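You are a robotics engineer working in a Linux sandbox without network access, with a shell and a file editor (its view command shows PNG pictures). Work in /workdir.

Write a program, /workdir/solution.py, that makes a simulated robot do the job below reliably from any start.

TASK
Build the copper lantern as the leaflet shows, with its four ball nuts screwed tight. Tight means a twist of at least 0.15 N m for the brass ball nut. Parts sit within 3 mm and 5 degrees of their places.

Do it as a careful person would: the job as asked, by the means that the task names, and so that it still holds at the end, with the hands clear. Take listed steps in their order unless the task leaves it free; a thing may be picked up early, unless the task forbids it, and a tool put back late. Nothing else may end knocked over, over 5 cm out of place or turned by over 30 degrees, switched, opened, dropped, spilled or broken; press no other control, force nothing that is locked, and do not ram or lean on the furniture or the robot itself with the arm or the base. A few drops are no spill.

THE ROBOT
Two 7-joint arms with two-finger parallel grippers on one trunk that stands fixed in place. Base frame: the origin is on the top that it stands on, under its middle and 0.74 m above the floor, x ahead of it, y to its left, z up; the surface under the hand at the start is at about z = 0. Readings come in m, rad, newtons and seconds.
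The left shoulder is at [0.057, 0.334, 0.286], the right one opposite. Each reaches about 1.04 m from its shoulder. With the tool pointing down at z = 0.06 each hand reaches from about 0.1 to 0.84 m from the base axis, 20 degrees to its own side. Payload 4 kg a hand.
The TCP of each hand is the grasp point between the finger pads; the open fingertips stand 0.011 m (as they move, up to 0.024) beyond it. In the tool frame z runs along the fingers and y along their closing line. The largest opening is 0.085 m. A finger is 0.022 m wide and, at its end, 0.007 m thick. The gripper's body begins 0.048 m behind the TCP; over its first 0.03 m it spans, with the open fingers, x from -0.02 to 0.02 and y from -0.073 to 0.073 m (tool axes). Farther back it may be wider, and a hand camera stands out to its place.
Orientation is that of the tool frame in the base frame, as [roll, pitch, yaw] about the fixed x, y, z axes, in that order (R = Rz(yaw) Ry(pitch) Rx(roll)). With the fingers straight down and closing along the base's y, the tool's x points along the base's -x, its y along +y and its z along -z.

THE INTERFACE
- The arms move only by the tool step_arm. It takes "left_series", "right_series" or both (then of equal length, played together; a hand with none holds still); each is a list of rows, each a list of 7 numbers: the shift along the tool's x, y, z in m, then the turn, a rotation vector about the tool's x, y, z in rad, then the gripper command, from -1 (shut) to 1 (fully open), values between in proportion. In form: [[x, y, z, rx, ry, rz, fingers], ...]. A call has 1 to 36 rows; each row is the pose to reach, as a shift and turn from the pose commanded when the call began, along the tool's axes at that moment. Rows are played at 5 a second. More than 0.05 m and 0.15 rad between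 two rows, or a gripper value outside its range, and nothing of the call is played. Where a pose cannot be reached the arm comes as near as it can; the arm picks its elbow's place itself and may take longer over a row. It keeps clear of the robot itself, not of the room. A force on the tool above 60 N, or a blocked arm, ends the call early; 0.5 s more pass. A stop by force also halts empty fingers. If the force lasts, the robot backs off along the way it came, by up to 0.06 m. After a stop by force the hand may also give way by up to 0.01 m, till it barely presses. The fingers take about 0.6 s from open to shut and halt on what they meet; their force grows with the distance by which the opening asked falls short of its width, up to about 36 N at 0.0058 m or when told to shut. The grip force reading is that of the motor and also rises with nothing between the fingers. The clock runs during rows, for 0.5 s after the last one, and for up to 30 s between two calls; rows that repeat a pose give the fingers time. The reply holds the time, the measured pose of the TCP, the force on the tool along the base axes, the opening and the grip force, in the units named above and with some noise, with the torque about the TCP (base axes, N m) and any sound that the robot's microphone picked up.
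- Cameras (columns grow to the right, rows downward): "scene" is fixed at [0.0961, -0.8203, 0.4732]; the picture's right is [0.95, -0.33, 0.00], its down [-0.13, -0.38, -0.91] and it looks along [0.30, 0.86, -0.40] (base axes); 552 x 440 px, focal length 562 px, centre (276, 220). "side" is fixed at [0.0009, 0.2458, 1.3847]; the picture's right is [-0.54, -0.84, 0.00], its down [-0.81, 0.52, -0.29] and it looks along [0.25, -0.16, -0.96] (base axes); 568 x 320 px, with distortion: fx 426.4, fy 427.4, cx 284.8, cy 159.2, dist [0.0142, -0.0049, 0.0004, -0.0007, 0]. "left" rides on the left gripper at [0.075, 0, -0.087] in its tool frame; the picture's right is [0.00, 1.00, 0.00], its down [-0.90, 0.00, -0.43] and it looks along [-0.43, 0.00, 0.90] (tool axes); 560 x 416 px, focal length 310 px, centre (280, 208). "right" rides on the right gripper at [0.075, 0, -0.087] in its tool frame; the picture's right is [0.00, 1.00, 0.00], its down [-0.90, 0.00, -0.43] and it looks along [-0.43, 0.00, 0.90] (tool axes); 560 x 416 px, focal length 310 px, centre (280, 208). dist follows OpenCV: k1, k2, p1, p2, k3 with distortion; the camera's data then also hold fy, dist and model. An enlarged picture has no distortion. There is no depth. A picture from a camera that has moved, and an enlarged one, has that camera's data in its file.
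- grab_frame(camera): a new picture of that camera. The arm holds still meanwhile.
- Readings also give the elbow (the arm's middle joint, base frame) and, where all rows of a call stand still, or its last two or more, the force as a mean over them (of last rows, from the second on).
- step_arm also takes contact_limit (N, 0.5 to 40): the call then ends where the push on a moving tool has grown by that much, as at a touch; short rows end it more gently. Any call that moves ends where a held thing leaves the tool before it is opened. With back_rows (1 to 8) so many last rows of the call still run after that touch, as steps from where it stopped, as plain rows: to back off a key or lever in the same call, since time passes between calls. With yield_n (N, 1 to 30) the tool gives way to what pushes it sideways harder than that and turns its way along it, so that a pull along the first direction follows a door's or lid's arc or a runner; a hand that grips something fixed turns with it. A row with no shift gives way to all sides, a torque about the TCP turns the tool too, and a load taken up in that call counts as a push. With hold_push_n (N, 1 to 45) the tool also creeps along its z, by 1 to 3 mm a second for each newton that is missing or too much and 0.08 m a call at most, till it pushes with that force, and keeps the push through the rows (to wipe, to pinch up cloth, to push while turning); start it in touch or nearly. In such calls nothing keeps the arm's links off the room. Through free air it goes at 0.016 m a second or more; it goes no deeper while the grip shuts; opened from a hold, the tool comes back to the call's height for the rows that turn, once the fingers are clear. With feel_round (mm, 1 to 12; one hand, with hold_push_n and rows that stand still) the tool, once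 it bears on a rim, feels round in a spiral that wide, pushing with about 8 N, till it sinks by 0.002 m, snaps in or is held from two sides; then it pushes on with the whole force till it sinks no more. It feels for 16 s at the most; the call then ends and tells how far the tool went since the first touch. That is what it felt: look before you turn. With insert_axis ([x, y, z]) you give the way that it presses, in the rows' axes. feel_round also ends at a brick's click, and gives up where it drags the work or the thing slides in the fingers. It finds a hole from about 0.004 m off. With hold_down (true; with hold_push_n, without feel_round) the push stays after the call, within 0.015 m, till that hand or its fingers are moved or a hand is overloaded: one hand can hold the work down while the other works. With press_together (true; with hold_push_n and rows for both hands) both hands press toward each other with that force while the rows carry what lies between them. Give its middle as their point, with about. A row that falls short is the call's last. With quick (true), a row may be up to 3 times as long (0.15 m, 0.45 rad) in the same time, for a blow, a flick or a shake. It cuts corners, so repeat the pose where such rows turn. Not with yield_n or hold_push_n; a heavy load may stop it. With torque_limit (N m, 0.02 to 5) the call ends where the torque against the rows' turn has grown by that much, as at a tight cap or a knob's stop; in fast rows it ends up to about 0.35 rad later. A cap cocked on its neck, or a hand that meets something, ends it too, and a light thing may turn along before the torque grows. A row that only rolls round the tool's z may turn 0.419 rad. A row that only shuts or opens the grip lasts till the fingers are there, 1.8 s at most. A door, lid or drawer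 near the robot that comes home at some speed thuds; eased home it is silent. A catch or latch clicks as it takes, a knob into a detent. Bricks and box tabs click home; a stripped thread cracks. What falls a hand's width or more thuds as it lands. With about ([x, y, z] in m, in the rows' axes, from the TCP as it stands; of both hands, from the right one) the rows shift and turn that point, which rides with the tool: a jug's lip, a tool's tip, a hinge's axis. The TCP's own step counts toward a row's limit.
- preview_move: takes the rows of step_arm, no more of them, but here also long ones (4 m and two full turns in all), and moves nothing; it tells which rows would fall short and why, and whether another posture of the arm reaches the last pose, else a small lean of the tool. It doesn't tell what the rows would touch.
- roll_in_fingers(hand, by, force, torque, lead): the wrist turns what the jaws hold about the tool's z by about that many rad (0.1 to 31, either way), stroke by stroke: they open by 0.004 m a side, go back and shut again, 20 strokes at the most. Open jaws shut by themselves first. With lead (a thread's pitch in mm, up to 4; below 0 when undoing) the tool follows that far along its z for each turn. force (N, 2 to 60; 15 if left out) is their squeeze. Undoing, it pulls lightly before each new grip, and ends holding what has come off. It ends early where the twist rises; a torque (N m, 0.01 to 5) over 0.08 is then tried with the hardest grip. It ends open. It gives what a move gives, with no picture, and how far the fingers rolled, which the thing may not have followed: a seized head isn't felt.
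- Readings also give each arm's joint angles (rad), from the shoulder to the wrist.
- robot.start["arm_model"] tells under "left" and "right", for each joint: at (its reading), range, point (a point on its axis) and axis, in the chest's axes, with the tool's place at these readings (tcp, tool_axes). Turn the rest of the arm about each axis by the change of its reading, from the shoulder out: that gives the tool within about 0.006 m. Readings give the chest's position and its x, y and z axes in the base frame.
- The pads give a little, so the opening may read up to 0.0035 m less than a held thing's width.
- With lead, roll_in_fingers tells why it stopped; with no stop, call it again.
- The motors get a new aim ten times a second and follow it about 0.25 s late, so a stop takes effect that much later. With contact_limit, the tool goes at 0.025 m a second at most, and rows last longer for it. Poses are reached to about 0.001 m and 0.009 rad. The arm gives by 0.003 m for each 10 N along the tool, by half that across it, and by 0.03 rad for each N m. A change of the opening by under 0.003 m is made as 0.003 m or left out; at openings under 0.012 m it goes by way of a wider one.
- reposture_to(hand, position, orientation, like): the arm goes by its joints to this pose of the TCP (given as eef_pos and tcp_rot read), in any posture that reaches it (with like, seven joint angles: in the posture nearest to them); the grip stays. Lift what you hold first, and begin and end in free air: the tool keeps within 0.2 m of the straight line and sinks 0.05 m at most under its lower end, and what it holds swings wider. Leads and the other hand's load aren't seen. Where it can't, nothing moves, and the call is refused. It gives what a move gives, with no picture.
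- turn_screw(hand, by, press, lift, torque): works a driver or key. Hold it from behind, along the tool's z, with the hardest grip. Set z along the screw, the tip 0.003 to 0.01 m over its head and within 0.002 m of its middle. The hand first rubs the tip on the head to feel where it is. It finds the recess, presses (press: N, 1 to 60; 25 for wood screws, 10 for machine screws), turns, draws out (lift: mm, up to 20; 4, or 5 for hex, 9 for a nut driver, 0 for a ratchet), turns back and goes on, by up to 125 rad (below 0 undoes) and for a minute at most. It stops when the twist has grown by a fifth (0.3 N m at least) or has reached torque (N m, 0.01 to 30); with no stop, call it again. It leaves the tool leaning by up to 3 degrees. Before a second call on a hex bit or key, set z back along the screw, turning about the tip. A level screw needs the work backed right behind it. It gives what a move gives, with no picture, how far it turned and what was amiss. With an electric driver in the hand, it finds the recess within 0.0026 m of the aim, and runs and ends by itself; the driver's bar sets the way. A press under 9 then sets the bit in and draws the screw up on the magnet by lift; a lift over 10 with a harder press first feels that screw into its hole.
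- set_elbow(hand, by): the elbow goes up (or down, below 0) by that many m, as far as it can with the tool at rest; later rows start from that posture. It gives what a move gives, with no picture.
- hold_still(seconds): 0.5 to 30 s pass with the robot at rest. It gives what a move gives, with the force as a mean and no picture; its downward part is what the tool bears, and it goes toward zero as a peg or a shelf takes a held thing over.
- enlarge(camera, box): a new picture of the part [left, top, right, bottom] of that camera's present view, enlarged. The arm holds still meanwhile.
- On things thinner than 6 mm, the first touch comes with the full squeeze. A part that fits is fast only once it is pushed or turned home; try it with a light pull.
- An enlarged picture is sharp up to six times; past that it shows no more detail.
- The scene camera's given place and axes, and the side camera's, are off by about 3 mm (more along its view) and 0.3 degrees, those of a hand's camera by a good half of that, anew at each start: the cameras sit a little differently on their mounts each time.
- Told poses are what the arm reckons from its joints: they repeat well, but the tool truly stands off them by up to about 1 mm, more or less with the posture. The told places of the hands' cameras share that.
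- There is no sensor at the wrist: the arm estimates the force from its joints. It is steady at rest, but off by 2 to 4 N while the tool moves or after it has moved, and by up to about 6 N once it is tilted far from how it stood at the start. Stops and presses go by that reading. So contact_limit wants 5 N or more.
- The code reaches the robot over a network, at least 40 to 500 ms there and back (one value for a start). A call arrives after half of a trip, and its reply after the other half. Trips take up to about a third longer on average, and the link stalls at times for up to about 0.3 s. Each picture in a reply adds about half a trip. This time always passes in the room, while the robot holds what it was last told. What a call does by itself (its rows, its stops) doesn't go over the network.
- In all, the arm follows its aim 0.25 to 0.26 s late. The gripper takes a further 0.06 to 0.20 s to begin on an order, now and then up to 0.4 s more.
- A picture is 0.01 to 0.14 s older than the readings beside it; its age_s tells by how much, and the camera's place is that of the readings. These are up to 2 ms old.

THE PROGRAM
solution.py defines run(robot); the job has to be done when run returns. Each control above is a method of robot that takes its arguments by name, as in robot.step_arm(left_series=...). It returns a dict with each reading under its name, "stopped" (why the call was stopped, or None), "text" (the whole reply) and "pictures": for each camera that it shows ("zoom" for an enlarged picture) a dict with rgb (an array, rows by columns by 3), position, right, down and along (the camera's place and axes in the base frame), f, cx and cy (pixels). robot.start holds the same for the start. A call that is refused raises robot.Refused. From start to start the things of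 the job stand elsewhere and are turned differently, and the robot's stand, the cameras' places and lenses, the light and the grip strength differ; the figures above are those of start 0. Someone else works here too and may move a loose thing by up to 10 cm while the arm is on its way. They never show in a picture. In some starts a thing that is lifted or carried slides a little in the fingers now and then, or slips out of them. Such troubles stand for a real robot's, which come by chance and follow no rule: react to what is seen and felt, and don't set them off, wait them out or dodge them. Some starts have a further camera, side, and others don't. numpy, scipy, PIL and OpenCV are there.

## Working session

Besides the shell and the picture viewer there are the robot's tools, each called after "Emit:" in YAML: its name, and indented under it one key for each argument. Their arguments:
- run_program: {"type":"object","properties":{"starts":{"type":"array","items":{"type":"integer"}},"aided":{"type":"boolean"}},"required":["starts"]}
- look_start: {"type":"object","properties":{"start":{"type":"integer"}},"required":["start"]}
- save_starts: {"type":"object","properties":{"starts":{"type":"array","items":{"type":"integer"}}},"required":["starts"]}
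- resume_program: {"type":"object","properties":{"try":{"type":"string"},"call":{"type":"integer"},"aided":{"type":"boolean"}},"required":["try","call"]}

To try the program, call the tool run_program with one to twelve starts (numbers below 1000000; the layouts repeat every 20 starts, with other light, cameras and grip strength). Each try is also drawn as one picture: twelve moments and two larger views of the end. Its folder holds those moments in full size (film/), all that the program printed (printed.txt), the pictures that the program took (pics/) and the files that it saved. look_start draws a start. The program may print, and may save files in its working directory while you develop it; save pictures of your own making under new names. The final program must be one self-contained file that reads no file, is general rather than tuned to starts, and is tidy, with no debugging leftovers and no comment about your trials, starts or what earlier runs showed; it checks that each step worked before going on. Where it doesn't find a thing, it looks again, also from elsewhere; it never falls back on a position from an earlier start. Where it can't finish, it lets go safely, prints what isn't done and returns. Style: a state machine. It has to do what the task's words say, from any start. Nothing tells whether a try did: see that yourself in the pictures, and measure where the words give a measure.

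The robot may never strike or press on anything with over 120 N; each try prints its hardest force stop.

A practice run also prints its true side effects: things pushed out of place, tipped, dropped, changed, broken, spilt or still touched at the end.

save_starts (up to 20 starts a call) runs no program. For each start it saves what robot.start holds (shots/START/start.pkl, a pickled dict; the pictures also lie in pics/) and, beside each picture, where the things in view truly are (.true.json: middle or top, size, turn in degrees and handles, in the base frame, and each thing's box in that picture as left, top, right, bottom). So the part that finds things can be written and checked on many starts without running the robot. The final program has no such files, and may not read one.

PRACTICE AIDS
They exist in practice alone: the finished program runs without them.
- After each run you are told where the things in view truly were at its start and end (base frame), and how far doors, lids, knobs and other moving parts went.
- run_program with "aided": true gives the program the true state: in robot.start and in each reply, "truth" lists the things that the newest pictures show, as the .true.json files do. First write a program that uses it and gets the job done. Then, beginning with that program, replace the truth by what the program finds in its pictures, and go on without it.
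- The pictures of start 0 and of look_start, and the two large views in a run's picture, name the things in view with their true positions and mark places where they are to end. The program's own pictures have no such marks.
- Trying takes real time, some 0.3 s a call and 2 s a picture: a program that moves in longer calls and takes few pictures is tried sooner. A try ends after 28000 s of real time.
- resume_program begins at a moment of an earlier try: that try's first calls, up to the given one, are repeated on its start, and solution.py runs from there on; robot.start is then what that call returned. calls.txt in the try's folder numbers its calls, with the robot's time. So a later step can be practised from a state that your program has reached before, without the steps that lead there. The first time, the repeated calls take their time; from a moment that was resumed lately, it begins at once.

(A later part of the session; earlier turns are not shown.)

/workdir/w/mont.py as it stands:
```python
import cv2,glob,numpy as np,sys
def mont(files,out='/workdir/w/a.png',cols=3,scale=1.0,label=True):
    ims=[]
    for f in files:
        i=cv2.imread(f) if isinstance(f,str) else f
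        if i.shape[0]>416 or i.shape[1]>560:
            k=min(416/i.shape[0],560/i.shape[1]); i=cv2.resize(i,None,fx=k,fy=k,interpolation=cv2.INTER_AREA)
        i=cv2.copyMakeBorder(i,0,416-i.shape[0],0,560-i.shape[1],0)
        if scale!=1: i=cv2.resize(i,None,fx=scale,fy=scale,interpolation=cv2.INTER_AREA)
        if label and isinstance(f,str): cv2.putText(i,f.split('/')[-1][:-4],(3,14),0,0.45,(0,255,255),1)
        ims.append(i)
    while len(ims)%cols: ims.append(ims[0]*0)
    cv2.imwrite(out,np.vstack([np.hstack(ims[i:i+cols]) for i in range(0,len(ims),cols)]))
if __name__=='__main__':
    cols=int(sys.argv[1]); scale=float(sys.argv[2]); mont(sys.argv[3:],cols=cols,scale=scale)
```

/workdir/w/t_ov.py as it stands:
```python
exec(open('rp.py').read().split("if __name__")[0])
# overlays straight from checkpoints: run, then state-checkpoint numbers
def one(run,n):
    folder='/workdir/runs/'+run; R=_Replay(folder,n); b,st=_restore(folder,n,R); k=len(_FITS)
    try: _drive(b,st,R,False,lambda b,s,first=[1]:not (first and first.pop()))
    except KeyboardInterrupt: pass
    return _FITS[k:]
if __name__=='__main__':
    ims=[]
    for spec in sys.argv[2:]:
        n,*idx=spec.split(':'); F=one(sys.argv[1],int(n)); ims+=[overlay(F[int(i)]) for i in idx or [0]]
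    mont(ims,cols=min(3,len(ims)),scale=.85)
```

```bash
cd /workdir; cat src/f_machine.py; cat w/harness.py w/x_fast.py
```

```text
# ---------------------------------------------------------------- the state machine

class State(enum.Enum):
    SURVEY = enum.auto()
    CHOOSE = enum.auto()
    APPROACH = enum.auto()
    GRASP = enum.auto()
    CARRY = enum.auto()
    ALIGN = enum.auto()
    INSERT = enum.auto()
    SCREW = enum.auto()
    RELEASE = enum.auto()
    CHECK = enum.auto()
    REVISIT = enum.auto()
    REGRIP = enum.auto()
    PUT_BACK = enum.auto()
    RECOVER = enum.auto()
    GIVE_UP = enum.auto()
    FINISH = enum.auto()
    DONE = enum.auto()


SURVEY_ROWS = {"left": (0.39, 0.22, 0.05, -0.12), "right": (-0.56, -0.39, -0.22, -0.05, 0.12)}
HOVER = 6 * MM
TIGHT = 0.24                # N m; well over what the leaflet asks, as the wrist's reading is rough
MOST_LEAN = np.radians(1.5)
RETRY_SHIFTS = np.array([(0, 0), (0, 0), (2, 0), (-2, 0), (0, 1.5), (0, -1.5), (4, 0), (-4, 0)]) * MM
MOST_PLANS = 30
MOST_REVISITS = 8
MOST_SETBACKS = 20          # in a row, with no part fitted between them


class Builder:
    """Each state is a method that returns the next state."""

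    def __init__(self, robot):
        self.robot = robot
        self.arms = [Arm(robot, "left"), Arm(robot, "right")]
        self.world = World()
        self.calibrated = self.lantern_lost = False
        self.plan = None
        self.held = None            # the part's pose in the tool frame, while one is held
        self.surveys = self.setbacks = self.retries = 0

    # ------------------------------------------------------------ looking

    def make_way_for(self, arm):
        for other in self.arms:
            if other is not arm:
                other.park()

    def survey_views(self):
        """Pictures of the whole table; each survey takes them from other places."""
        views, aside = [], (0, 0.04, -0.04)[self.surveys % 3]
        for arm in self.arms:
            self.make_way_for(arm)
            arm.asked = WIDEST
            for k, y in enumerate(SURVEY_ROWS[arm.side]):
                x = (0.42, 0.25)[(k + (arm.side == "left") + self.surveys) % 2]
                arm.swing(tool_pose((x, y + aside + arm.sign * 0.075, 0.38), -arm.sign * np.pi / 2))
                views.append(arm.look())
        self.surveys += 1
        return views

    def calibrate_cameras(self):
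        base = self.world.base
        for arm in reversed(self.arms):
            self.make_way_for(arm)
            way = base.T[:2, 3] - arm.shoulder[:2]
            x, y = arm.shoulder[:2] + unit(way) * np.clip(norm(way), 0.2, 0.64)
            views = []
            for twist in (-2.2, -0.75, 0.75, 2.2):
                arm.swing(tool_pose((x, y, 0.215), np.arctan2(way[1], way[0]) + arm.sign * twist))
                views.append(arm.look(base.corners))
            base.T = calibrate(arm.lens, views, base.T)
        self.calibrated = True

    def sight_part(self, span, turn):
        """Finds the wanted part within `span` of where it was seen; returns the view."""
        arm, thing = self.plan.arm, self.plan.thing
        view = arm.look(thing.corners, span + 3 * MM)
        spans = (span, span, 0, 0, 0, turn if thing.shape.period else 0)
        match = locate(thing.shape, level(thing.T), [view], spans, resting_doubt(thing.shape),
                       self.world.bodies(but=[thing]), step=span / 7)
        if match.share < CONFIRMED or match.count < 20:
            thing.astray = False
            self.world.mistaken.append(thing)
            raise Trouble(f"the {thing.shape.name} is not where it was")
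        thing.T = match.T
        return view

    def sight_lantern(self, span, doubt):
        """Finds the lantern within `span` of where it was seen, if enough of it shows; returns the view."""
        arm, world = self.plan.arm, self.world
        lantern, others = world.lantern(), world.bodies(but=[world.base] + world.fitted())
        view = arm.look(apply(world.base.T, lantern.corners), span)
        match = locate(lantern, grounded(world.base.T), [view], (span, span, 0, 0, 0, span / 0.1),
                       [doubt, doubt, 0.7 * MM, 0.003, 0.003, doubt / 0.1], others, step=1.2 * MM)
        if match.count >= 60:
            if match.share < FOUND:
                self.lantern_lost = True
                raise Trouble("the lantern is not where it was")
            world.move_base(match.T)
        return view

    def sight_held(self):
        """Finds how the part now sits in the fingers. Only edges that run across the picture show a slide."""
        arm, thing, shape = self.plan.arm, self.plan.thing, self.plan.thing.shape
        if not self.holding():
            raise Trouble(f"the {shape.name} is no longer between the fingers")
        start = arm.at @ self.held
        view = arm.look(apply(start, shape.corners), 8 * MM)
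        across = shape.edges[np.abs(view.trace(shape.edges, start[None])[1][0, :, 1]) > 0.5]
        spin = {ROOF: 0.05, FRAME: 0.01, PANE: 0.005}.get(shape, 1e-6)
        doubt = [0.6 * MM, 0.3 * MM, 0.4 * MM, 0.005, 0.01, spin]
        pivot = tool_pose(arm.at[:3, 3], heading_of(arm.at))
        firm = fit(shape, start, [view], doubt, pivot=pivot, reach=1.2 * MM, edges=across)
        slid = locate(shape, start @ pose((0, 0, -5 * MM)), [view], (3 * MM, 0, 8 * MM, 0, 0.03, 0),
                      [2 * MM, 0.3 * MM, 8 * MM, 0.005, 0.015, spin], pivot=pivot, step=0.7 * MM, edges=across)
        match = fit(shape, (slid if slid.share > firm.share + 0.12 else firm).T, [view], doubt, pivot=pivot,
                    reach=0.7 * MM)
        if match.share < CONFIRMED:
            raise Trouble(f"the {shape.name} does not show in the fingers")
        self.held, thing.T = inv(view.tool) @ match.T, match.T

    def sight_placed(self):
        """Finds the part that was let go, at its seat or close to it; None if it does not show."""
        arm, thing, goal = self.plan.arm, self.plan.thing, self.goal()
        view = arm.look(apply(goal, thing.shape.corners), 8 * MM)
        match = self.world.match_seated(thing, view)
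        astray = locate(thing.shape, raised(goal, 5 * MM), [view], (7 * MM, 7 * MM, 7 * MM, 0, 0, 0),
                        [8 * MM, 8 * MM, 8 * MM, 0.05, 0.05, 0.05 if thing.shape.period else 1e-6],
                        self.world.bodies(but=[thing]), step=1.4 * MM)
        if astray.share > match.share + 0.15:
            match = astray
        return match.T if match.share > FOUND else None

    # ------------------------------------------------------------ handling

    def holding(self):
        return self.held is not None and self.plan.arm.opening > self.plan.job.squeeze + 1.2 * MM

    def grip_pose(self):
        T, grip = self.plan.thing.T, self.plan.grip
        tool = level(T) @ grip
        tool[:2, 3] = (T @ grip)[:2, 3]
        return tool

    def grip_held(self):
        """The part's pose in the fingers that have just shut; the pads centre and square it."""
        offset = inv(self.plan.arm.at) @ self.grip_pose()
        return pose(offset[:3, 3] * (1, 0, 1), turn_of(offset) * (0, 1, 0)) @ inv(self.plan.grip)

    def goal(self):
        """Where the part's foot has to go."""
        plan = self.plan
        if plan.seat is None:
            return plan.goal
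        seat = level(self.world.base.T) @ plan.seat
        return seat @ upright(yaw=min(plan.job.turns, key=lambda a: abs(wrap(yaw_of(seat) + a - yaw_of(plan.goal)))))

    def entry(self):
        """How far above its goal the held part can first touch."""
        if self.plan.seat is not None:
            return self.plan.job.entry
        return {POST: 30 * MM, PANE: 13 * MM}.get(self.plan.thing.shape, 0) if self.plan.goal[2, 3] > 3 * MM else 0

    def bring_foot_to(self, height, guarded=False):
        """Takes the held part to a height over its goal, and makes up for what the arm stays short."""
        arm, goal = self.plan.arm, self.goal()
        aside = RETRY_SHIFTS[self.retries % len(RETRY_SHIFTS)]
        foot = shifted(goal, upright(yaw=heading_of(goal @ self.plan.grip))[:3, :3] @ (*aside, height))
        tool = foot @ inv(self.held)
        if not guarded:
            arm.slide(tool)
        elif arm.feel(straight(arm.aim, tool, 0.005), 10):
            raise Trouble(f"the {self.plan.thing.shape.name} met something on its way down")
        for _ in range(2):
            short = (foot - arm.at @ self.held)[:3, 3] * (1, 1, 0)
            if norm(short) > 0.4 * MM:
                arm.nudge(0.8 * short)
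        self.plan.thing.T = arm.at @ self.held

    def lower_round_part(self, tool):
        """Takes the open fingers over a grip pose and feels its way down to it."""
        arm = self.plan.arm
        arm.follow(straight(arm.aim, raised(tool, arm.aim[2, 3] - tool[2, 3])))
        if arm.feel(straight(arm.aim, tool, 0.005), 9):
            raise Trouble(f"the hand met something on its way to the {self.plan.thing.shape.name}")

    def let_go(self):
        """Opens the fingers, only a crack at first, so that the part comes to rest before it is free to tip."""
        arm, job = self.plan.arm, self.plan.job
        for opening in (job.width + 4 * MM, job.straddle):
            if arm.asked < opening:
                arm.grip(opening)
        self.held = None

    def withdraw(self):
        """Takes the hand clear of the part and all around it."""
        self.let_go()
        self.plan.arm.rise_to(max(CLEAR_HEIGHT, self.plan.thing.corners[:, 2].max()) + 0.038)

    # ------------------------------------------------------------ states

    def survey(self):
        """Finds the base and all loose parts from above."""
        if not self.surveys:
            for arm in self.arms:
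                arm.rise_to(0.38)
            for arm in sorted(self.arms, key=lambda arm: -arm.sign * arm.at[1, 3]):
                arm.unwind()
        views = self.survey_views()
        if self.calibrated:
            self.world.find_lantern(views)
        else:
            self.world.find_base(views)
            self.calibrate_cameras()
        self.world.find_parts(views)
        self.world.map_room(views)
        self.lantern_lost = False
        return State.CHOOSE

    def choose(self):
        """Takes the leaflet's next step and picks a part, an arm and a grip for it."""
        self.plan, self.retries = None, 0
        if self.setbacks > MOST_SETBACKS:
            return State.GIVE_UP
        for thing in self.world.fitted():
            if not thing.checked and thing.revisits < MOST_REVISITS:
                self.plan = thing.plan
                return State.REVISIT
        job = next((job for job in LEAFLET if self.world.free_seats(job)), None)
        if job is None:
            return State.FINISH
        if not self.world.loose(job.shape):
            raise Trouble(f"no {job.shape.name} was found")
        for plan in itertools.islice(Planner(self.world, self.arms, job).best_first(), MOST_PLANS):
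            self.make_way_for(plan.arm)
            above_part, above_goal = overhead(plan.thing.T, plan.grip), overhead(plan.goal, plan.grip)
            if plan.arm.can_follow([above_part, plan.thing.T @ plan.grip, above_part,
                                    viewpoint(plan.goal, plan.grip), above_goal, plan.goal @ plan.grip]):
                self.plan = plan
                return State.APPROACH
        raise Trouble(f"neither arm can move the {job.shape.name}")

    def approach(self):
        """Checks the part from above and lowers the open fingers round it."""
        arm = self.plan.arm
        arm.asked = self.plan.job.straddle
        arm.swing(overhead(level(self.plan.thing.T), self.plan.grip))
        self.sight_part(9 * MM, 0.09)
        self.lower_round_part(self.grip_pose())
        return State.GRASP

    def grasp(self):
        """Centres the fingers on the part and shuts them."""
        arm, thing, job = self.plan.arm, self.plan.thing, self.plan.job
        view = self.sight_part(4 * MM, 0.04)
        miss = (self.grip_pose() - view.tool)[:3, 3]
        if norm(miss) > 0.6 * MM:
            arm.nudge(miss)
        arm.grip(job.squeeze)
        if abs(arm.opening - job.width + 1 * MM) > 3 * MM:
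            raise Trouble(f"the fingers did not take the {thing.shape.name}")
        self.held, self.plan.origin, thing.astray = self.grip_held(), level(thing.T), False
        return State.CARRY

    def carry(self):
        """Lifts the part and takes it over its goal."""
        arm, grip = self.plan.arm, self.plan.grip
        arm.rise_to(overhead(self.plan.goal, grip)[2, 3])
        arm.swing(viewpoint(self.goal(), grip))
        return State.ALIGN

    def align(self):
        """Lines the part up over its goal: first from travelling height, then from just above."""
        seated = self.plan.seat is not None
        self.sight_held()
        if seated:
            self.sight_lantern(7 * MM, 10 * MM)
        high, low = CLEAR_HEIGHT - self.goal()[2, 3], self.entry() + HOVER
        self.bring_foot_to(high)
        self.bring_foot_to(low, guarded=True)
        if seated and high - low > 0.06:
            self.sight_lantern(1.2 * MM, 0.7 * MM)
            self.bring_foot_to(low)
        return State.INSERT

    def insert(self):
        """Lowers the part until it bears, and checks that this is at its seat."""
        plan, arm, thing = self.plan, self.plan.arm, self.plan.thing
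        on_thread = thing.shape is NUT and plan.seat is not None
        bottom = self.goal()[2, 3] + THREAD * on_thread
        drop = (arm.at @ self.held)[2, 3] - bottom
        entered = min(HOVER + 4 * MM, drop)
        marks = [raised(arm.aim, -depth) for depth in (0, entered, max(drop - 4 * MM, entered), drop + 8 * MM)]
        path = [T for a, b, stride in zip(marks, marks[1:], (1 * MM, 5 * MM, 1 * MM)) for T in straight(a, b, stride)]
        touched = arm.feel(path, 8)
        thing.T = arm.at @ self.held
        short = thing.T[2, 3] - bottom
        _log(f"  touched {touched} at {short / MM:.1f} mm")
        if not touched:
            raise Trouble(f"the {thing.shape.name} found nothing to stand on")
        if short > np.clip(self.entry() / 2, 3 * MM, 5 * MM):
            raise Trouble(f"the {thing.shape.name} stopped {short / MM:.0f} mm too high")
        if plan.seat is None:
            return State.RELEASE
        self.sight_lantern(2.4 * MM, 1 * MM)
        thing.seat, thing.plan = plan.seat, plan
        return State.SCREW if on_thread else State.RELEASE

    def screw(self):
        """Turns the nut on. It is tight once the twist is reached at the end of its thread, or again and again."""
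        arm, nut = self.plan.arm, self.plan.thing
        self.held = None
        turned, stopped = arm.roll(31.0, TIGHT)
        nut.turned, nut.stops = nut.turned + max(turned, 1.0), nut.stops + stopped
        nut.T = raised(self.goal(), THREAD * max(1 - nut.turned / THREAD_TURN, 0))
        nut.tight = stopped and (nut.turned > 0.8 * THREAD_TURN or nut.stops > 2)
        if nut.tight:
            return State.RELEASE
        if nut.turned > (2 + nut.revisits / 2) * THREAD_TURN:
            raise Trouble("the ball nut does not come tight")
        return State.REGRIP if arm.at[2, 3] > self.grip_pose()[2, 3] + 3 * MM else State.SCREW

    def release(self):
        """Lets go and rises clear."""
        self.withdraw()
        if self.plan.seat is not None:
            return State.CHECK
        self.plan.thing.T = self.goal()
        self.plan.thing.stagings += 1
        self.setbacks += 1
        return State.SURVEY if self.lantern_lost else State.CHOOSE

    def check(self):
        """Looks whether the part sits as the leaflet shows, and whether the panes still stand upright."""
        thing, world = self.plan.thing, self.world
        view = self.sight_lantern(6 * MM, 5 * MM)
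        goal, T = self.goal(), self.sight_placed()
        if T is None:
            world.things.remove(thing)
            raise Trouble(f"the {thing.shape.name} does not show where it was put")
        miss = norm(apply(T, thing.shape.middle) - apply(goal, thing.shape.middle))
        _log("  off", (apply(T, thing.shape.middle) - apply(goal, thing.shape.middle)) / MM, np.degrees(tilt_of(T)))
        if thing.shape is PANE:
            for pane in world.fitted(PANE):
                pane.checked &= tilt_of(world.match_seated(pane, view).T) < MOST_LEAN
        in_place = miss < 3 * MM and tilt_of(T) < (MOST_LEAN if thing.shape is PANE else np.radians(5))
        if in_place and (thing.tight or thing.shape is not NUT):
            thing.checked, self.setbacks = True, 0
            return State.CHOOSE
        print(f"CHECK: the {thing.shape.name} sits {miss / MM:.0f} mm off its place")
        thing.T, thing.revisits, self.setbacks = T, thing.revisits + 1, self.setbacks + 1
        if thing.shape is NUT or thing.shape is PANE and norm(T[:3, 3] - goal[:3, 3]) < 3 * MM:
            return State.REGRIP if thing.revisits < MOST_REVISITS else State.CHOOSE
        thing.seat, thing.astray = None, True
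        return State.CHOOSE

    def revisit(self):
        """Goes back over a fitted part that is not known to sit well."""
        arm = self.plan.arm
        self.plan.thing.revisits += 1
        self.make_way_for(arm)
        arm.asked = self.plan.job.straddle
        arm.swing(overhead(self.goal(), self.plan.grip))
        return State.CHECK

    def regrip(self):
        """Takes a fitted part anew where it stands: a nut to screw it on, a leaning pane to stand it upright."""
        arm, thing, goal = self.plan.arm, self.plan.thing, self.goal()
        tool = goal @ self.plan.grip
        self.let_go()
        if thing.shape is NUT:
            height = np.clip(thing.T[2, 3] - goal[2, 3], 0, THREAD)
            self.lower_round_part(tool_pose(tool[:3, 3] + UP * height, heading_of(arm.aim)))
            return State.SCREW
        self.lower_round_part(shifted(tool, apply(thing.T, thing.shape.middle) - apply(goal, thing.shape.middle)))
        arm.slide(tool)
        arm.grip(self.plan.job.squeeze)
        return State.RELEASE

    def put_back(self):
        """Turns the plan round, so that the held part returns to where it was taken from."""
        self.plan.seat, self.plan.goal, self.retries = None, self.plan.origin, 0
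        return State.CARRY

    def recover(self):
        """Tries again with the part that is still held, or else takes stock anew."""
        if self.setbacks > MOST_SETBACKS:
            return State.GIVE_UP
        if self.holding() and self.plan.thing.seat is None:
            self.retries += 1
            hopeless = self.lantern_lost or self.retries >= len(RETRY_SHIFTS)
            return State.PUT_BACK if hopeless and self.plan.goal is not self.plan.origin else State.CARRY
        if self.plan:
            self.withdraw()
        self.plan = None
        return State.SURVEY

    def give_up(self):
        """Sets down what is held: where it came from or, if the arm does not get there, straight below."""
        if self.holding():
            arm, above = self.plan.arm, overhead(self.plan.origin, self.plan.grip)
            with contextlib.suppress(Trouble):
                arm.rise_to(above[2, 3])
                arm.swing(above)
            arm.feel(straight(arm.aim, raised(arm.aim, -(arm.at @ self.held)[2, 3] - 0.01), 0.004), 8)
        if self.plan:
            self.withdraw()
        return State.FINISH

    def finish(self):
        """Tells what is not done, and takes both hands away."""
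        missing = {job.shape.name: len(job.seats) - sum(thing.checked for thing in self.world.fitted(job.shape))
                   for job in LEAFLET}
        undone = [f"{count} x {name}" for name, count in missing.items() if count]
        print("Not done: " + ", ".join(undone) if undone else "The lantern is built.")
        if not self.holding():
            for arm in self.arms:
                arm.park()
        return State.DONE

    def step(self, state):
        try:
            return getattr(self, state.name.lower())()
        except (Trouble, self.robot.Refused) as trouble:
            print(f"{state.name}: {trouble}")
            self.setbacks += 1
            return {State.GIVE_UP: State.FINISH, State.FINISH: State.DONE}.get(state, State.RECOVER)


def run(robot):
    builder, state = Builder(robot), State.SURVEY
    while state is not State.DONE:
        state = builder.step(state)

# ================= dev harness (never part of the final program)
import pickle as _pk, os as _os, time as _time, traceback as _tb, glob as _glob
np.set_printoptions(precision=2, suppress=True, linewidth=200)
_LOG = []
def _log(*a):
    _LOG.append(' '.join(map(str, a)))
    if _ECHO[0]: print(_LOG[-1])
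    else:
        with open('log.txt', 'a') as f: f.write(_LOG[-1] + '\n')
_ECHO = [False]
_SHARED = {k: v for k, v in globals().items() if isinstance(v, Shape)}
_SHARED.update({'job%d' % i: j for i, j in enumerate(LEAFLET)})
class _P(_pk.Pickler):
    def persistent_id(s, o):
        if isinstance(o, (_Rec, _Replay)): return 'robot'
        if isinstance(o, (Shape, Job)):
            for k, v in _SHARED.items():
                if v is o: return k
        if isinstance(o, State): return 'state:' + o.name
        if isinstance(o, type) and o.__name__ in globals() and globals()[o.__name__] is o: return 'class:' + o.__name__
class _U(_pk.Unpickler):
    def persistent_load(s, k):
        if k.startswith('class:'): return globals()[k[6:]]
        return s.robot if k == 'robot' else State[k[6:]] if k.startswith('state:') else _SHARED[k]
def _load(path, robot):
    u = _U(open(path, 'rb')); u.robot = robot; return u.load()
class _Rec:
    def __init__(s, robot, n=0): s.r, s.n, s.start, s.Refused, s.clock = robot, n, robot.start, robot.Refused, 0; s.save(robot.start, 'start', {})
    def save(s, r, name, kw):
        r = dict(r); r['pictures'] = {k: {**p, 'rgb': cv2.imencode('.png', p['rgb'])[1]} for k, p in (r.get('pictures') or {}).items()}
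        with open('rec.pkl', 'ab') as f: _pk.dump((s.n, name, r), f)
    def __getattr__(s, name):
        def call(**kw):
            s.n += 1
            try: r = getattr(s.r, name)(**kw)
            except s.Refused as e:
                _log('  #%d REFUSED %s %s' % (s.n, name, e)); s.save({'refused': str(e)}, name, kw); raise
            s.clock = r.get('clock', s.clock); s.save(r, name, kw)
            if name in ('roll_in_fingers', 'preview_move') or r.get('stopped') or 'sound' in r['text'] or 'heard' in r['text']:
                t = [l for l in r['text'].split('\n') if not l.startswith(('left_', 'right_', 'chest', 'clock', 'left joints', 'right joints'))]
                if t != ['every row is in reach']: _log('  #%d %s: %s' % (s.n, name, ' | '.join(t).replace('; the commanded pose now lies on the row\'s line, as far along as the tool got', '')[:420]))
            return r
        return call
class _Replay:
    class Refused(Exception): pass
    def __init__(s, folder, n=None):
        s.items = {}; f = open(folder + '/rec.pkl', 'rb'); s.clock = 0
        try:
            while True: k, name, r = _pk.load(f); s.items[k] = (name, r)
        except EOFError: pass
        s.n = min(s.items) if n is None else n; s.start = s.get(min(s.items))
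    def get(s, k):
        r = dict(s.items[k][1]); r['pictures'] = {c: {**p, 'rgb': cv2.imdecode(p['rgb'], 1)} for c, p in r['pictures'].items()}; return r
    def __getattr__(s, name):
        def call(**kw):
            k = s.n + 1
            while k in s.items and s.items[k][0] != name and s.items[k][0] in ('step_arm', 'preview_move'): k += 1
            if k not in s.items: raise KeyboardInterrupt('end of record')
            if s.items[k][0] != name: return s.get(max(j for j in s.items if j <= s.n and s.items[j][0] == name))
            s.n = k; r = s.get(k); s.clock = r.get('clock', s.clock)
            if 'refused' in r: raise s.Refused(r['refused'])
            return r
        return call
_DEPTH = [0]; _ROBOT = [None]; _FITS = []
def _watch(fn, quiet=False):
    def g(*a, **k):
        _DEPTH[0] += 1
        try: m = fn(*a, **k)
        finally: _DEPTH[0] -= 1
        if not _DEPTH[0] and not quiet:
            shape, start, views = a[:3]; A = views[0].tool[:3, :3]
            _log('  #%d %s %s %.2f/%d d' % (_ROBOT[0].n, fn.__name__, shape.name, m.share, m.count), A.T @ (m.T - start)[:3, 3] * 1e3, A.T @ start[:3, :3] @ turn_of(inv(start) @ m.T) * 1e3)
            if _ECHO[0]: _FITS.append((_ROBOT[0].n, shape, start, views, m, a, k))
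        return m
    return g
fit, locate, detect = _watch(fit), _watch(locate), _watch(detect, True)
def _drive(builder, state, robot, save=True, until=None):
    _ROBOT[0] = robot
    while state is not State.DONE:
        if save:
            _os.makedirs('ck', exist_ok=True); room = builder.world.room
            if room is not None: builder.world.room = room.astype(np.float16) if state is State.CHOOSE else None
            _P(open('ck/%04d_%s.pkl' % (robot.n, state.name), 'wb')).dump((builder, state)); builder.world.room = room
        p = builder.plan
        _log('#%d t=%.0f %s' % (robot.n, robot.clock, state.name), *([p.job.shape.name, p.arm.side, 'cost %.1f lean %.0f' % (p.cost, np.degrees(lean_of(p.grip))), 'staging' * (p.seat is None), p.thing.T[:3, 3] * 1e3] if state is State.APPROACH else []))
        if until and until(builder, state): return state
        state = builder.step(state)
    return state
def _restore(folder, call, robot):
    files = sorted(_glob.glob(folder + '/ck/%04d_*.pkl' % call), key=_os.path.getmtime); builder, state = _load(files[-1], robot)
    if builder.world.room is None:
        fs = [f for f in sorted(_glob.glob(folder + '/ck/*_CHOOSE.pkl')) if int(_os.path.basename(f)[:4]) <= call]
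        if fs: builder.world.room = _load(fs[-1], robot)[0].world.room
    pass
    return builder, state
_print = print
def print(*a):
    _print(*a)
    if not _ECHO[0]:
        with open('log.txt', 'a') as f: f.write('>> ' + ' '.join(map(str, a)) + '\n')
def run(robot):
    resume = globals().get('_RESUME')
    rec = _Rec(robot, resume[1] if resume else 0)
    builder, state = _restore('/workdir/runs/' + resume[0], resume[1], rec) if resume else (Builder(rec), State.SURVEY)
    try:
        if '_experiment' in globals(): _ROBOT[0] = rec; return _experiment(builder, state, rec)
        _drive(builder, state, rec)
    except Exception:
        _log(_tb.format_exc()); raise
# practice only: nuts are merely started on their threads, which makes a try three times quicker
THREAD = 0.2 * MM; THREAD_TURN = 1.0
for _s in JOBS[NUT].seats: _s[2, 3] = 142.3 * MM
_roll = Arm.roll
Arm.roll = lambda self, by, torque: (_roll(self, 1.0, torque)[0] + 1, True)
```

```bash
cd /workdir; grep -n "ball nut" runs/018_start32/log.txt | head -60; cat w/lg.py w/pic.py w/st.py
```

```text
302:#348 t=758 APPROACH ball nut right cost 0.4 lean 0  [231.16 219.56   0.28]
303:  #351 locate ball nut 0.87/153 d [ 0.31 -0.15  0.17] [-0.04 -0.03  0.  ]
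305:  #355 locate ball nut 0.95/143 d [-0.58 -0.09  0.2 ] [-0.06  0.33 -0.  ]
308:  #360 fit ball nut 0.88/80 d [-0.39  0.15 -0.13] [ 0.89  1.89 -0.  ]
309:  #360 locate ball nut 0.88/80 d [-0.37  0.14 -5.17] [ 0.89  2.73 -0.  ]
310:  #360 fit ball nut 0.87/95 d [ 0.09 -0.02 -0.11] [ 1.14  1.22 -0.01]
321:  #371 locate ball nut 0.93/146 d [-0.56  0.11  0.21] [-0.22 -1.5  -0.01]
322:  #371 locate ball nut 0.93/146 d [-0.61  0.09  5.32] [-0.51 -3.61 -0.02]
325:#372 t=810 APPROACH ball nut right cost 0.4 lean 0  [189.65  65.42   0.37]
326:  #375 locate ball nut 0.92/153 d [0.36 0.1  0.34] [ 0.04 -0.05  0.  ]
328:  #379 locate ball nut 0.95/142 d [-0.51 -0.13  0.05] [-0.12  0.48 -0.  ]
331:  #384 fit ball nut 0.94/83 d [-0.22  0.12  0.27] [1.12 3.75 0.01]
332:  #384 locate ball nut 0.95/83 d [-0.38  0.11 -4.52] [1.16 2.43 0.01]
333:  #384 fit ball nut 0.93/97 d [-0.    0.01  0.  ] [1.22 0.72 0.01]
344:  #396 locate ball nut 0.92/145 d [-1.17  0.16  0.25] [-3.   -0.55 -0.  ]
345:  #396 locate ball nut 0.92/145 d [-1.26  0.19  5.38] [-6.7  -2.45 -0.01]
348:#399 t=870 APPROACH ball nut left cost 0.4 lean 0  [ 231.26 -227.22    0.48]
349:  #402 locate ball nut 0.92/153 d [ 0.44 -0.01  0.3 ] [ 0.03  0.07 -0.  ]
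351:  #406 locate ball nut 0.97/143 d [-0.41 -0.13  0.04] [ 0.13  0.15 -0.  ]
354:  #411 fit ball nut 0.95/81 d [-0.17  0.17  0.07] [-1.83  1.92 -0.  ]
355:  #411 locate ball nut 0.95/81 d [-0.28  0.18 -4.79] [-2.    1.12  0.  ]
356:  #411 fit ball nut 0.92/95 d [ 0.05  0.   -0.05] [-0.92  1.38 -0.  ]
367:  #423 locate ball nut 0.18/145 d [1.24 3.16 0.03] [ 2.19 -0.25 -0.01]
368:  #423 locate ball nut 0.28/114 d [-9.72 -4.79  1.07] [-35.22 115.     0.06]
369:>> CHECK: the ball nut does not show where it was put
378:#446 t=976 APPROACH ball nut left cost 0.5 lean 0  [ 171.71 -125.46    0.34]
379:  #448 locate ball nut 0.97/153 d [0.14 0.47 0.27] [ 0.1  -0.02  0.  ]
381:  #452 locate ball nut 0.97/143 d [-0.42 -0.01  0.02] [ 0.06  0.31 -0.  ]
384:  #456 fit ball nut 0.90/79 d [-0.11  0.16  0.04] [-2.45  2.13  0.02]
385:  #456 locate ball nut 0.90/79 d [-0.13  0.16 -4.92] [-2.42  2.38  0.02]
386:  #456 fit ball nut 0.91/94 d [ 0.04 -0.01 -0.06] [-1.48  0.78  0.01]
397:  #466 locate ball nut 0.96/145 d [-1.14  0.74  0.27] [-3.04  3.12  0.03]
398:  #466 locate ball nut 0.94/146 d [-1.11  0.77  5.3 ] [-6.26  3.69  0.05]
401:>> CHOOSE: no ball nut was found
410:>> CHOOSE: no ball nut was found
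419:>> CHOOSE: no ball nut was found
428:>> CHOOSE: no ball nut was found
437:>> CHOOSE: no ball nut was found
446:>> CHOOSE: no ball nut was found
455:>> CHOOSE: no ball nut was found
464:>> CHOOSE: no ball nut was found
473:>> CHOOSE: no ball nut was found
482:>> CHOOSE: no ball nut was found
491:>> CHOOSE: no ball nut was found
500:>> CHOOSE: no ball nut was found
509:>> CHOOSE: no ball nut was found
518:>> CHOOSE: no ball nut was found
527:>> CHOOSE: no ball nut was found
536:>> CHOOSE: no ball nut was found
545:>> CHOOSE: no ball nut was found
554:>> CHOOSE: no ball nut was found
563:>> CHOOSE: no ball nut was found
572:>> CHOOSE: no ball nut was found
581:>> CHOOSE: no ball nut was found
585:>> Not done: 1 x ball nut, 1 x roof
"""lg.py run first last: compact log with the truth of moved things"""
import sys,re,pickle,numpy as np
run,a,b=sys.argv[1],int(sys.argv[2]),int(sys.argv[3]); pat=sys.argv[4] if len(sys.argv)>4 else None
tr={}; f=open('/workdir/runs/'+run+'/rec.pkl','rb'); last={}
try:
    while True:
        k,name,r=pickle.load(f)
        if r.get('truth') and r['pictures']: tr[k]=r['truth']
except EOFError: pass
known=[]; news={}
for k in sorted(tr):
    things=tr[k] if isinstance(tr[k],list) else tr[k].get('things',[])
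    for t in things:
        c=np.array(t['centre'])*1e3; key=np.r_[c,t.get('tilt',0)]
        if not any(n==t['name'] and np.abs(key-q).max()<1.5 for n,q in known):
            known.append((t['name'],key))
            if k>40: news.setdefault(k,[]).append('%s(%d,%d,%d y%d t%d)'%(t['name'].split()[-1],*np.round(c),t.get('yaw',0),t.get('tilt',0)))
n=0; out=[]
for l in open('/workdir/runs/'+run+'/log.txt'):
    m=re.match(r'\s*#(\d+)',l)
    if m: n=int(m.group(1))
    if not a<=n<=b: continue
    l=re.sub(r' +',' ',l.rstrip()).replace('[ ','[').replace(' ]',']').replace('locate ','l ').replace('step_arm: stopped in ','').replace('the force on the tool changed by as much as was asked','touch').replace('the twist at the wrist rose to the torque asked for','TORQUE')
    l=re.sub(r'(\d+\.\d)\d(?=[ \]])',r'\1',l) if ' d ' not in l else l.split(' d ')[0]+' '+re.sub(r'(\d+\.\d)\d*',r'\1',l.split(' d ')[1].split('] [')[0])+'] ['+re.sub(r'\.\d*','',l.split('] [')[1])
    if m and n in news and ('l ' in l or 'fit' in l): l+='  TRUE '+' '.join(news.pop(n))
    if pat is None or re.search(pat,l): out.append(l[:260])
print('\n'.join(out))
import cv2,numpy as np,pickle,sys
from mont import mont
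def pics(run):
    out={}; f=open('/workdir/runs/'+run+'/rec.pkl','rb')
    try:
        while True:
            k,name,r=pickle.load(f)
            for c,p in r['pictures'].items(): out[k]=p['rgb']
    except EOFError: return out
def get(P,spec):
    a=[int(x) for x in spec.split(',')]; im=cv2.imdecode(P[a[0]],1)[...,::-1].copy()
    if len(a)>1: x,y,w=a[1:]; im=cv2.resize(im[y:y+int(w*416/560),x:x+w],(560,416),interpolation=cv2.INTER_CUBIC)
    cv2.putText(im,spec,(3,14),0,.5,(0,255,255),1); return im
if __name__=='__main__':
    P=pics(sys.argv[1]); ims=[get(P,s) for s in sys.argv[3:]]; mont(ims,cols=min(len(ims),3 if float(sys.argv[2])>.75 else 4),scale=float(sys.argv[2]))
"""margins from the logs of a batch"""
import sys,re,glob,numpy as np,collections
S=collections.defaultdict(list); T=collections.defaultdict(list); O=collections.defaultdict(list); C=[]
for f in sorted(sum((glob.glob('/workdir/runs/%s*/log.txt'%a) for a in sys.argv[1:]),[])):
    run=f.split('/')[-2]; st=part=None; k=0
    for l in open(f):
        m=re.match(r'#(\d+) t=\d+ (\w+) ?(.*)',l)
        if m:
            st=m[2]; n=m[1]; k=0
            if st=='APPROACH':
                q=re.match(r'(.*) (left|right) cost (\S+) lean (\S+) (staging)?',m[3]); part=q[1]
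                if float(q[3])>4 or q[5] or abs(float(q[4]))>0: C.append('%s #%s %s'%(run,n,m[3]))
            continue
        m=re.match(r'\s+#(\d+) (fit|locate) (.*) ([\d.]+)/(\d+) d \[(.*?)\] \[(.*?)\]',l)
        if m and st!='SURVEY': S[st,part,k,m[3]].append((float(m[4]),int(m[5]),np.array(m[6].split(),float),run,m[1])); k+=1
        m=re.match(r'\s+touched (\w+) at (\S+)',l)
        if m: T[part].append((float(m[2]),run,n))
        m=re.match(r'\s+off \[(.*)\] (\S+)',l)
        if m: O[part].append((np.linalg.norm(np.array(m[1].split(),float)),float(m[2]),run,n))
for key,v in sorted(S.items(),key=lambda kv:(kv[0][1],kv[0][0],kv[0][2])):
    if key[0]=='CHECK' and key[2]>1 or key[0]=='ALIGN' and key[2]==1: continue
    v.sort(key=lambda x:x[0]); d=np.array([x[2] for x in v]); print(*key,'n',len(v),'min',' '.join('%.2f/%d(%s#%s)'%(x[0],x[1],x[3][9:],x[4]) for x in v[:2]),'med %.2f'%np.median([x[0] for x in v]),'maxd',np.abs(d).max(0).round(1))
for p,v in T.items(): v.sort(); print('touch',p,v[0],'med',v[len(v)//2][0],v[-1])
for p,v in O.items(): v.sort(); print('off',p,'med %.1f'%v[len(v)//2][0],['%.1f t%.1f %s#%s'%(x[0],x[1],x[2][9:],x[3]) for x in v[-3:]])
print(*C,sep='\n')
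```

```bash
cd /workdir; python3 w/st.py 018 2>&1 | tail -60
```

```text
APPROACH post 0 post n 48 min 0.92/153(28#155) 0.92/152(29#170) med 0.96 maxd [1.4 1.9 0.4]
CHECK post 0 lantern n 48 min 0.77/506(24#173) 0.79/434(24#149) med 0.87 maxd [0.6 0.8 0.8]
CHECK post 1 post n 48 min 0.87/159(27#155) 0.88/158(26#123) med 0.94 maxd [1.2 0.7 0.8]
GRASP post 0 post n 48 min 0.86/153(27#162) 0.87/153(28#159) med 0.93 maxd [0.8 0.7 0.7]
INSERT post 0 lantern n 48 min 0.78/383(30#195) 0.79/382(26#194) med 0.87 maxd [0.7 1.  0.8]
ALIGN roof 0 roof n 11 min 0.42/84(29#453) 0.90/82(31#510) med 0.93 maxd [1.6 0.3 0.5]
ALIGN roof 2 roof n 11 min 0.92/143(24#470) 0.94/143(21#490) med 0.95 maxd [0.4 0.7 0.5]
ALIGN roof 3 lantern n 11 min 0.81/356(33#540) 0.82/358(26#449) med 0.86 maxd [1.4 0.8 0.8]
APPROACH roof 0 roof n 11 min 0.94/258(33#530) 0.95/258(31#500) med 0.96 maxd [1.6 0.8 0.5]
CHECK roof 0 lantern n 11 min 0.78/282(25#469) 0.82/284(20#526) med 0.88 maxd [0.5 0.6 0.5]
CHECK roof 1 roof n 11 min 0.91/214(31#522) 0.93/219(21#500) med 0.95 maxd [1.  0.6 0.7]
GRASP roof 0 roof n 11 min 0.84/174(33#534) 0.92/178(20#513) med 0.93 maxd [0.4 0.7 0.7]
INSERT roof 0 lantern n 11 min 0.79/262(25#465) 0.83/262(20#522) med 0.87 maxd [0.7 0.5 0.7]
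ALIGN tea light 0 tea light n 13 min 0.94/64(27#88) 0.94/62(28#80) med 0.98 maxd [0.4 0.2 0.9]
ALIGN tea light 2 tea light n 13 min 0.94/65(28#80) 0.95/66(25#86) med 0.98 maxd [0.1 0.  0.2]
ALIGN tea light 3 lantern n 12 min 0.83/406(30#85) 0.89/401(24#85) med 0.91 maxd [1.2 2.  0.4]
ALIGN tea light 4 lantern n 12 min 0.81/257(30#90) 0.83/254(26#88) med 0.89 maxd [0.5 0.3 0.6]
APPROACH tea light 0 tea light n 14 min 0.92/110(33#78) 0.94/107(28#72) med 0.97 maxd [1.2 1.  0.9]
CHECK tea light 0 lantern n 12 min 0.86/432(30#97) 0.88/422(27#102) med 0.92 maxd [0.5 0.5 0.2]
CHECK tea light 1 tea light n 12 min 0.84/84(21#100) 0.98/84(29#94) med 0.99 maxd [1.  0.8 1.6]
GRASP tea light 0 tea light n 14 min 0.09/108(31#73) 0.93/107(28#76) med 0.95 maxd [1.5 4.6 0.9]
INSERT tea light 0 lantern n 12 min 0.79/247(30#93) 0.80/245(26#92) med 0.90 maxd [0.2 0.3 0.8]
ALIGN top frame 0 top frame n 12 min 0.72/82(21#340) 0.73/83(29#320) med 0.93 maxd [0.6 0.5 1.9]
ALIGN top frame 2 top frame n 12 min 0.79/132(33#350) 0.83/142(29#320) med 0.89 maxd [0.2 0.2 0.5]
ALIGN top frame 3 lantern n 12 min 0.73/403(30#330) 0.78/400(26#324) med 0.81 maxd [2.4 1.5 0.6]
APPROACH top frame 0 top frame n 12 min 0.88/282(33#341) 0.89/282(27#321) med 0.92 maxd [1.  1.  0.4]
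CHECK top frame 0 lantern n 12 min 0.72/229(27#341) 0.77/229(33#361) med 0.86 maxd [0.6 0.6 0.2]
CHECK top frame 1 top frame n 12 min 0.88/217(33#362) 0.92/216(27#342) med 0.95 maxd [1.2 0.8 0.5]
GRASP top frame 0 top frame n 12 min 0.83/163(33#345) 0.87/159(25#327) med 0.91 maxd [0.8 0.6 0.3]
INSERT top frame 0 lantern n 12 min 0.66/146(27#337) 0.68/137(33#357) med 0.78 maxd [1.  0.8 0.3]
touch candle holder (-1.0, '018_start25', '65') med -0.5 (-0.3, '018_start21', '66')
touch tea light (-1.2, '018_start30', '91') med -0.7 (-0.2, '018_start33', '92')
touch post (-0.8, '018_start32', '172') med 0.1 (1.1, '018_start31', '171')
touch pane (-0.6, '018_start20', '291') med 0.1 (10.8, '018_start21', '305')
touch top frame (-0.9, '018_start29', '327') med 0.5 (1.0, '018_start31', '364')
touch ball nut (-1.3, '018_start29', '432') med -0.5 (1.4, '018_start32', '416')
touch roof (0.2, '018_start25', '463') med 0.5 (0.7, '018_start33', '546')
off candle holder med 0.5 ['0.6 t0.1 31#64', '0.6 t0.1 30#69', '0.6 t0.1 25#70']
off tea light med 0.9 ['1.3 t0.3 27#101', '1.8 t1.9 20#96', '1.8 t1.7 25#99']
off post med 0.5 ['0.9 t0.2 32#207', '1.0 t0.4 31#200', '1.0 t0.1 30#198']
off pane med 0.6 ['2.2 t2.7 24#279', '2.2 t2.2 24#288', '2.8 t3.2 28#235']
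off top frame med 0.7 ['1.0 t0.3 26#332', '1.0 t0.4 32#343', '1.2 t0.3 24#351']
off ball nut med 0.8 ['1.4 t0.2 32#464', '1.4 t0.2 31#493', '1.5 t0.2 25#441']
off roof med 0.7 ['0.9 t0.1 31#520', '1.2 t0.1 24#480', '1.2 t0.1 29#461']
018_start20 #462 ball nut right cost 6.5 lean -20 staging [150.8  290.33   0.82]
018_start21 #258 pane right cost 1.4 lean -10  [ 283.34 -335.59    6.17]
018_start21 #284 pane right cost 1.1 lean -10  [ 269.98 -290.11    6.07]
018_start21 #433 ball nut right cost 5.0 lean 0 staging [199.58 215.53   0.2 ]
018_start26 #284 pane right cost 0.8 lean -10  [ 290.21 -352.37    5.49]
018_start27 #390 ball nut right cost 6.7 lean -20 staging [74.65 68.66  0.04]
018_start27 #436 ball nut left cost 7.0 lean -20 staging [160.1  438.53   0.06]
018_start28 #435 ball nut left cost 6.7 lean -10 staging [256.93 372.25   0.06]
018_start30 #288 pane right cost 0.7 lean -10  [ 263.48 -302.21    4.92]
018_start30 #422 ball nut right cost 5.8 lean -10 staging [ 84.69 226.15   0.33]
018_start31 #426 ball nut left cost 7.5 lean 0  [589.04 337.38   0.48]
018_start31 #449 ball nut left cost 6.5 lean -20 staging [189.21 459.11   0.18]
018_start33 #76 tea light right cost 5.7 lean -10 staging [ 293.78 -390.08   -0.22]
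018_start33 #390 ball nut right cost 6.5 lean -20 staging [121.48 266.42  -0.32]
018_start33 #436 ball nut left cost 7.8 lean 20 staging [ 88.7  -43.01   0.01]
018_start33 #478 ball nut left cost 8.3 lean -20 staging [492.71 -50.18   0.1 ]
```

```bash
cd /workdir/w; python3 lg.py 018_start32 399 445; python3 pic.py 018_start32 0.9 411 412 417 422 423 2>&1 | tail -3
```

```text
#399 t=870 APPROACH ball nut left cost 0.4 lean 0 [231.2 -227.2 0.4]
 #402 l ball nut 0.92/153 [0.4 -0.0 0.3] [0 0 -0]
#405 t=888 GRASP
 #406 l ball nut 0.97/143 [-0.4 -0.1 0.0] [0 0 -0]
#408 t=892 CARRY
#410 t=899 ALIGN
 #411 fit ball nut 0.95/81 [-0.1 0.1 0.0] [-1 1 -0]  TRUE nut(377,-53,188 y164 t0)
 #411 l ball nut 0.95/81 [-0.2 0.1 -4.7] [-2 1 0]
 #411 fit ball nut 0.92/95 [0.0 0. -0.0] [-0 1 -0]
 #412 l lantern 0.80/382 [0.7 0.6 -0.3] [1 1 7]
#416 t=906 INSERT
 #417 row 21 (left hand): touch
 touched True at 1.4 mm
 #418 l lantern 0.79/283 [-0.4 0.0 0.1] [0 -1 -2]  TRUE nut(377,-53,156 y164 t1)
#418 t=911 SCREW
 #419 roll_in_fingers: heard: thud | fingers rolled: 0.995 | strokes: 1
#419 t=918 RELEASE
#421 t=922 CHECK
 #422 l lantern 0.84/340 [-0.3 -0.2 0.2] [2 -2 4]  TRUE nut(458,37,13 y9 t90)
 #423 l ball nut 0.18/145 [1.2 3.1 0.0] [2 -0 -0]
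 #423 l ball nut 0.28/114 [-9.7 -4.7 1.0] [-35 115 0]
>> CHECK: the ball nut does not show where it was put
#423 t=922 RECOVER
#423 t=922 SURVEY
 #444 fit lantern 0.68/1411 [0.3 -0.2 0.0] [-0 0 -2]
 #444 fit lantern 0.69/1411 [0.0 0.0 0.0] [-0 0 -0]
 #444 fit lantern 0.60/1388 [-0.0 0.1 0.1] [-0 0 -1]
 #444 fit lantern 0.50/1397 [-0.1 0.0 0.1] [0 0 0]
 #444 fit lantern 0.58/1422 [-0.1 0.0 0.0] [-0 0 2]
#444 t=962 CHOOSE
    a=[int(x) for x in spec.split(',')]; im=cv2.imdecode(P[a[0]],1)[...,::-1].copy()
                                                         ~^^^^^^
KeyError: 417
```

```bash
cd /workdir/w; cat ev.py | head -80; cat t_seat.py; cat t_nut.py
```

```text
exec(open('t_ov.py').read().split("\nif __name__")[0])
import io,contextlib
NAMES={HOLDER:'holder',TEA_LIGHT:'light',POST:'post',PANE:'pane',FRAME:'frame',NUT:'nut',ROOF:'roof',BASE:'base'}
quiet=lambda:contextlib.redirect_stdout(io.StringIO())
class Run:
    def __init__(s,run):
        s.run=run; s.folder='/workdir/runs/'+run; s.R=_Replay(s.folder,0); _ROBOT[0]=s.R; s.err=None
        s.cks=[(int(os.path.basename(f)[:4]),os.path.basename(f)[5:-4],f) for f in sorted(glob.glob(s.folder+'/ck/*.pkl'),key=lambda f:(os.path.basename(f)[:4],os.path.getmtime(f)))]
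        if run[:3]=='012':
            f='/workdir/w/cal_%s.pkl'%run
            if not os.path.exists(f):
                b=Builder(s.R); b.world.find_parts=b.world.map_room=lambda v:None
                with quiet(): b.survey()
                pickle.dump(([a.lens.error for a in b.arms],b.world.base.T),open(f,'wb')); del _FITS[:]
            s.err,T=pickle.load(open(f,'rb')); old=_load([f for n,st,f in s.cks if st=='CHOOSE'][0],s.R)[0].world.base.T; s.shift=(T-old)[:3,3]
    def load(s,n,f):
        s.R.n=n; _ROBOT[0]=s.R; b,st=_load(f,s.R); del _FITS[:]
        if s.err is not None:
            for a,e in zip(b.arms,s.err): a.lens.error=e
            for t in b.world.things: t.T=shifted(t.T,s.shift)
        return b
    def truth(s,k,shape,near):
        ts=[t for t in s.R.items[k][1].get('truth') or [] if t['name'].endswith(NAMES[shape])]
        return min(ts,key=lambda t:norm(np.array(t['centre'])-near),default=None)
    def holds(s):
        """(call, builder at ALIGN with held from a fresh grasp estimate)"""
        for i,(n,st,f) in enumerate(s.cks):
            if st=='GRASP' and [c[1] for c in s.cks[i+1:i+3]]==['CARRY','ALIGN']:
                b=s.load(n,f)
                if b.plan.thing.T[2,3]>.013: continue
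                with quiet():
                    try: b.sight_part(.004,.04)
                    except Trouble: continue
                share=_FITS[0][4].share
                b.plan.arm.read(s.R.items[s.cks[i+1][0]][1]); held=b.grip_held()
                b=s.load(*s.cks[i+2][::2]); b.held=held; yield s.cks[i+2][0],b,share
    def reading(s,k):
        return next(s.R.items[j][1] for j in range(k,-1,-1) if 'left_tcp_rot' in s.R.items[j][1])
LAYOUTS=['012_start%d'%s for s in range(8)]+['013_start%d'%s for s in range(8,20)]
def surveyed(run):
    """builder after calibration + the survey views"""
    R=_Replay('/workdir/runs/'+run,0); _ROBOT[0]=R; b=Builder(R); V=[]
    b.world.find_parts=V.extend; b.world.map_room=lambda v:None
    with quiet(): b.survey()
    del b.world.find_parts,b.world.map_room,_FITS[:]
    seen={}
    for k in sorted(R.items)[:45]:
        for t in R.items[k][1].get('truth') or []: seen[t['name'],tuple(np.round(t['centre'],2))]=t
    return b,V,list(seen.values())
"""true offsets of seated parts over time"""
import sys,pickle,numpy as np
from collections import defaultdict
def load(run):
    f=open('/workdir/runs/'+run+'/rec.pkl','rb'); tr={}
    try:
        while True:
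            k,name,r=pickle.load(f)
            if r.get('truth') and r['pictures']: tr[k]=r['truth']
    except EOFError: return tr
kind=sys.argv[1]
for run in sys.argv[2:]:
    tr=load(run); H=defaultdict(list)
    for k in sorted(tr):
        b=[t for t in tr[k] if t['name']=='lantern base']
        if not b: continue
        b=b[0]; a=np.radians(b['yaw']); R=np.array([[np.cos(a),np.sin(a)],[-np.sin(a),np.cos(a)]])
        for t in tr[k]:
            if not t['name'].endswith(kind): continue
            p=R@(np.array(t['centre'][:2])-b['centre'][:2])*1e3
            if np.abs(p).max()>62 or t['foot_top_z'][0]>{'pane':.016,'post':.028,'nut':.138,'frame':.128}.get(kind,1): continue
            s=np.round(p/52); d=p-52*s
            if kind=='pane': d=np.array([d@s,d@[s[1],-s[0]]])
            H[tuple(s)].append((k,t['tilt'],*d))
    for s,h in H.items():
        out=[]; i=0
        while i<len(h):
            j=i
            while j<len(h) and h[j][1]==h[i][1]: j+=1
            m=np.mean([x[2:] for x in h[i:j]],0); out.append('#%d t%d (%.1f %.1f)x%d'%(h[i][0],h[i][1],*m,j-i)); i=j
        print(run[4:],np.array(s,int),' '.join(out[:9]))
exec(open('ev.py').read())
for run in sys.argv[1:]:
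    r=Run(run); i=0
    while i<len(r.cks)-1:
        n,st,f=r.cks[i]
        if st!='SCREW': i+=1; continue
        j=i
        while j<len(r.cks)-1 and r.cks[j][1] in('SCREW','REGRIP'): j+=1
        b=r.load(n,f); sd=b.plan.arm.side; out=[]; z0=b.plan.arm.at[2,3]; end=r.cks[j][0]; i=j
        for k in range(n+1,end+1):
            name,x=r.R.items[k]
            if name!='roll_in_fingers' or 'refused' in x: continue
            out.append('%.1f%s z%.1f'%(x['fingers rolled'],'T' if 'torque asked' in (x['stopped'] or '') else '?'+(x['stopped'] or '')[:25] if x['stopped'] else '',(x[sd+'_eef_pos'][2]-z0)*1e3))
        ks=[k for k in range(end,end+10) if k in r.R.items and r.R.items[k][0]=='enlarge']
        g=b.goal(); t0=r.truth(n,NUT,g[:3,3]); t=r.truth(ks[0],NUT,g[:3,3]) if ks else None; b0=r.truth(n,BASE,g[:3,3]); b1=r.truth(ks[0],BASE,g[:3,3]) if ks else None
        info=''
        if t and t0 and b0 and b1 and norm(np.array(t['centre'])-g[:3,3])<.02: info='nut yaw %+d foot %.0f base moved %.0f mm %d deg'%(np.degrees(wrap(np.radians(t0['yaw']-b0['yaw']-t['yaw']+b1['yaw']))),t['foot_top_z'][0]*1e3,norm(np.array(b0['centre'])-b1['centre'])*1e3,b1['yaw']-b0['yaw'])
        print(run[4:],n,sd[0],' | '.join(out),info)
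```

```bash
cd /workdir/w; python3 pic.py 018_start32 0.9 411 412 418 422 423 2>&1 | tail -3; grep -n "" ../runs/018_start32/calls.txt | sed -n 412,426p | cut -c1-400
```

```text
412:412 899.4 s enlarge
413:413 901.3 s step_arm
414:414 902.8 s step_arm
415:415 904.2 s step_arm
416:416 906.5 s step_arm
417:417 911.3 s step_arm
418:418 911.5 s enlarge
419:419 917.9 s roll_in_fingers
420:420 919.3 s step_arm
421:421 922.0 s step_arm
422:422 922.2 s enlarge
423:423 922.6 s enlarge
424:424 927.9 s step_arm
425:425 929.6 s step_arm
426:426 929.7 s enlarge
```

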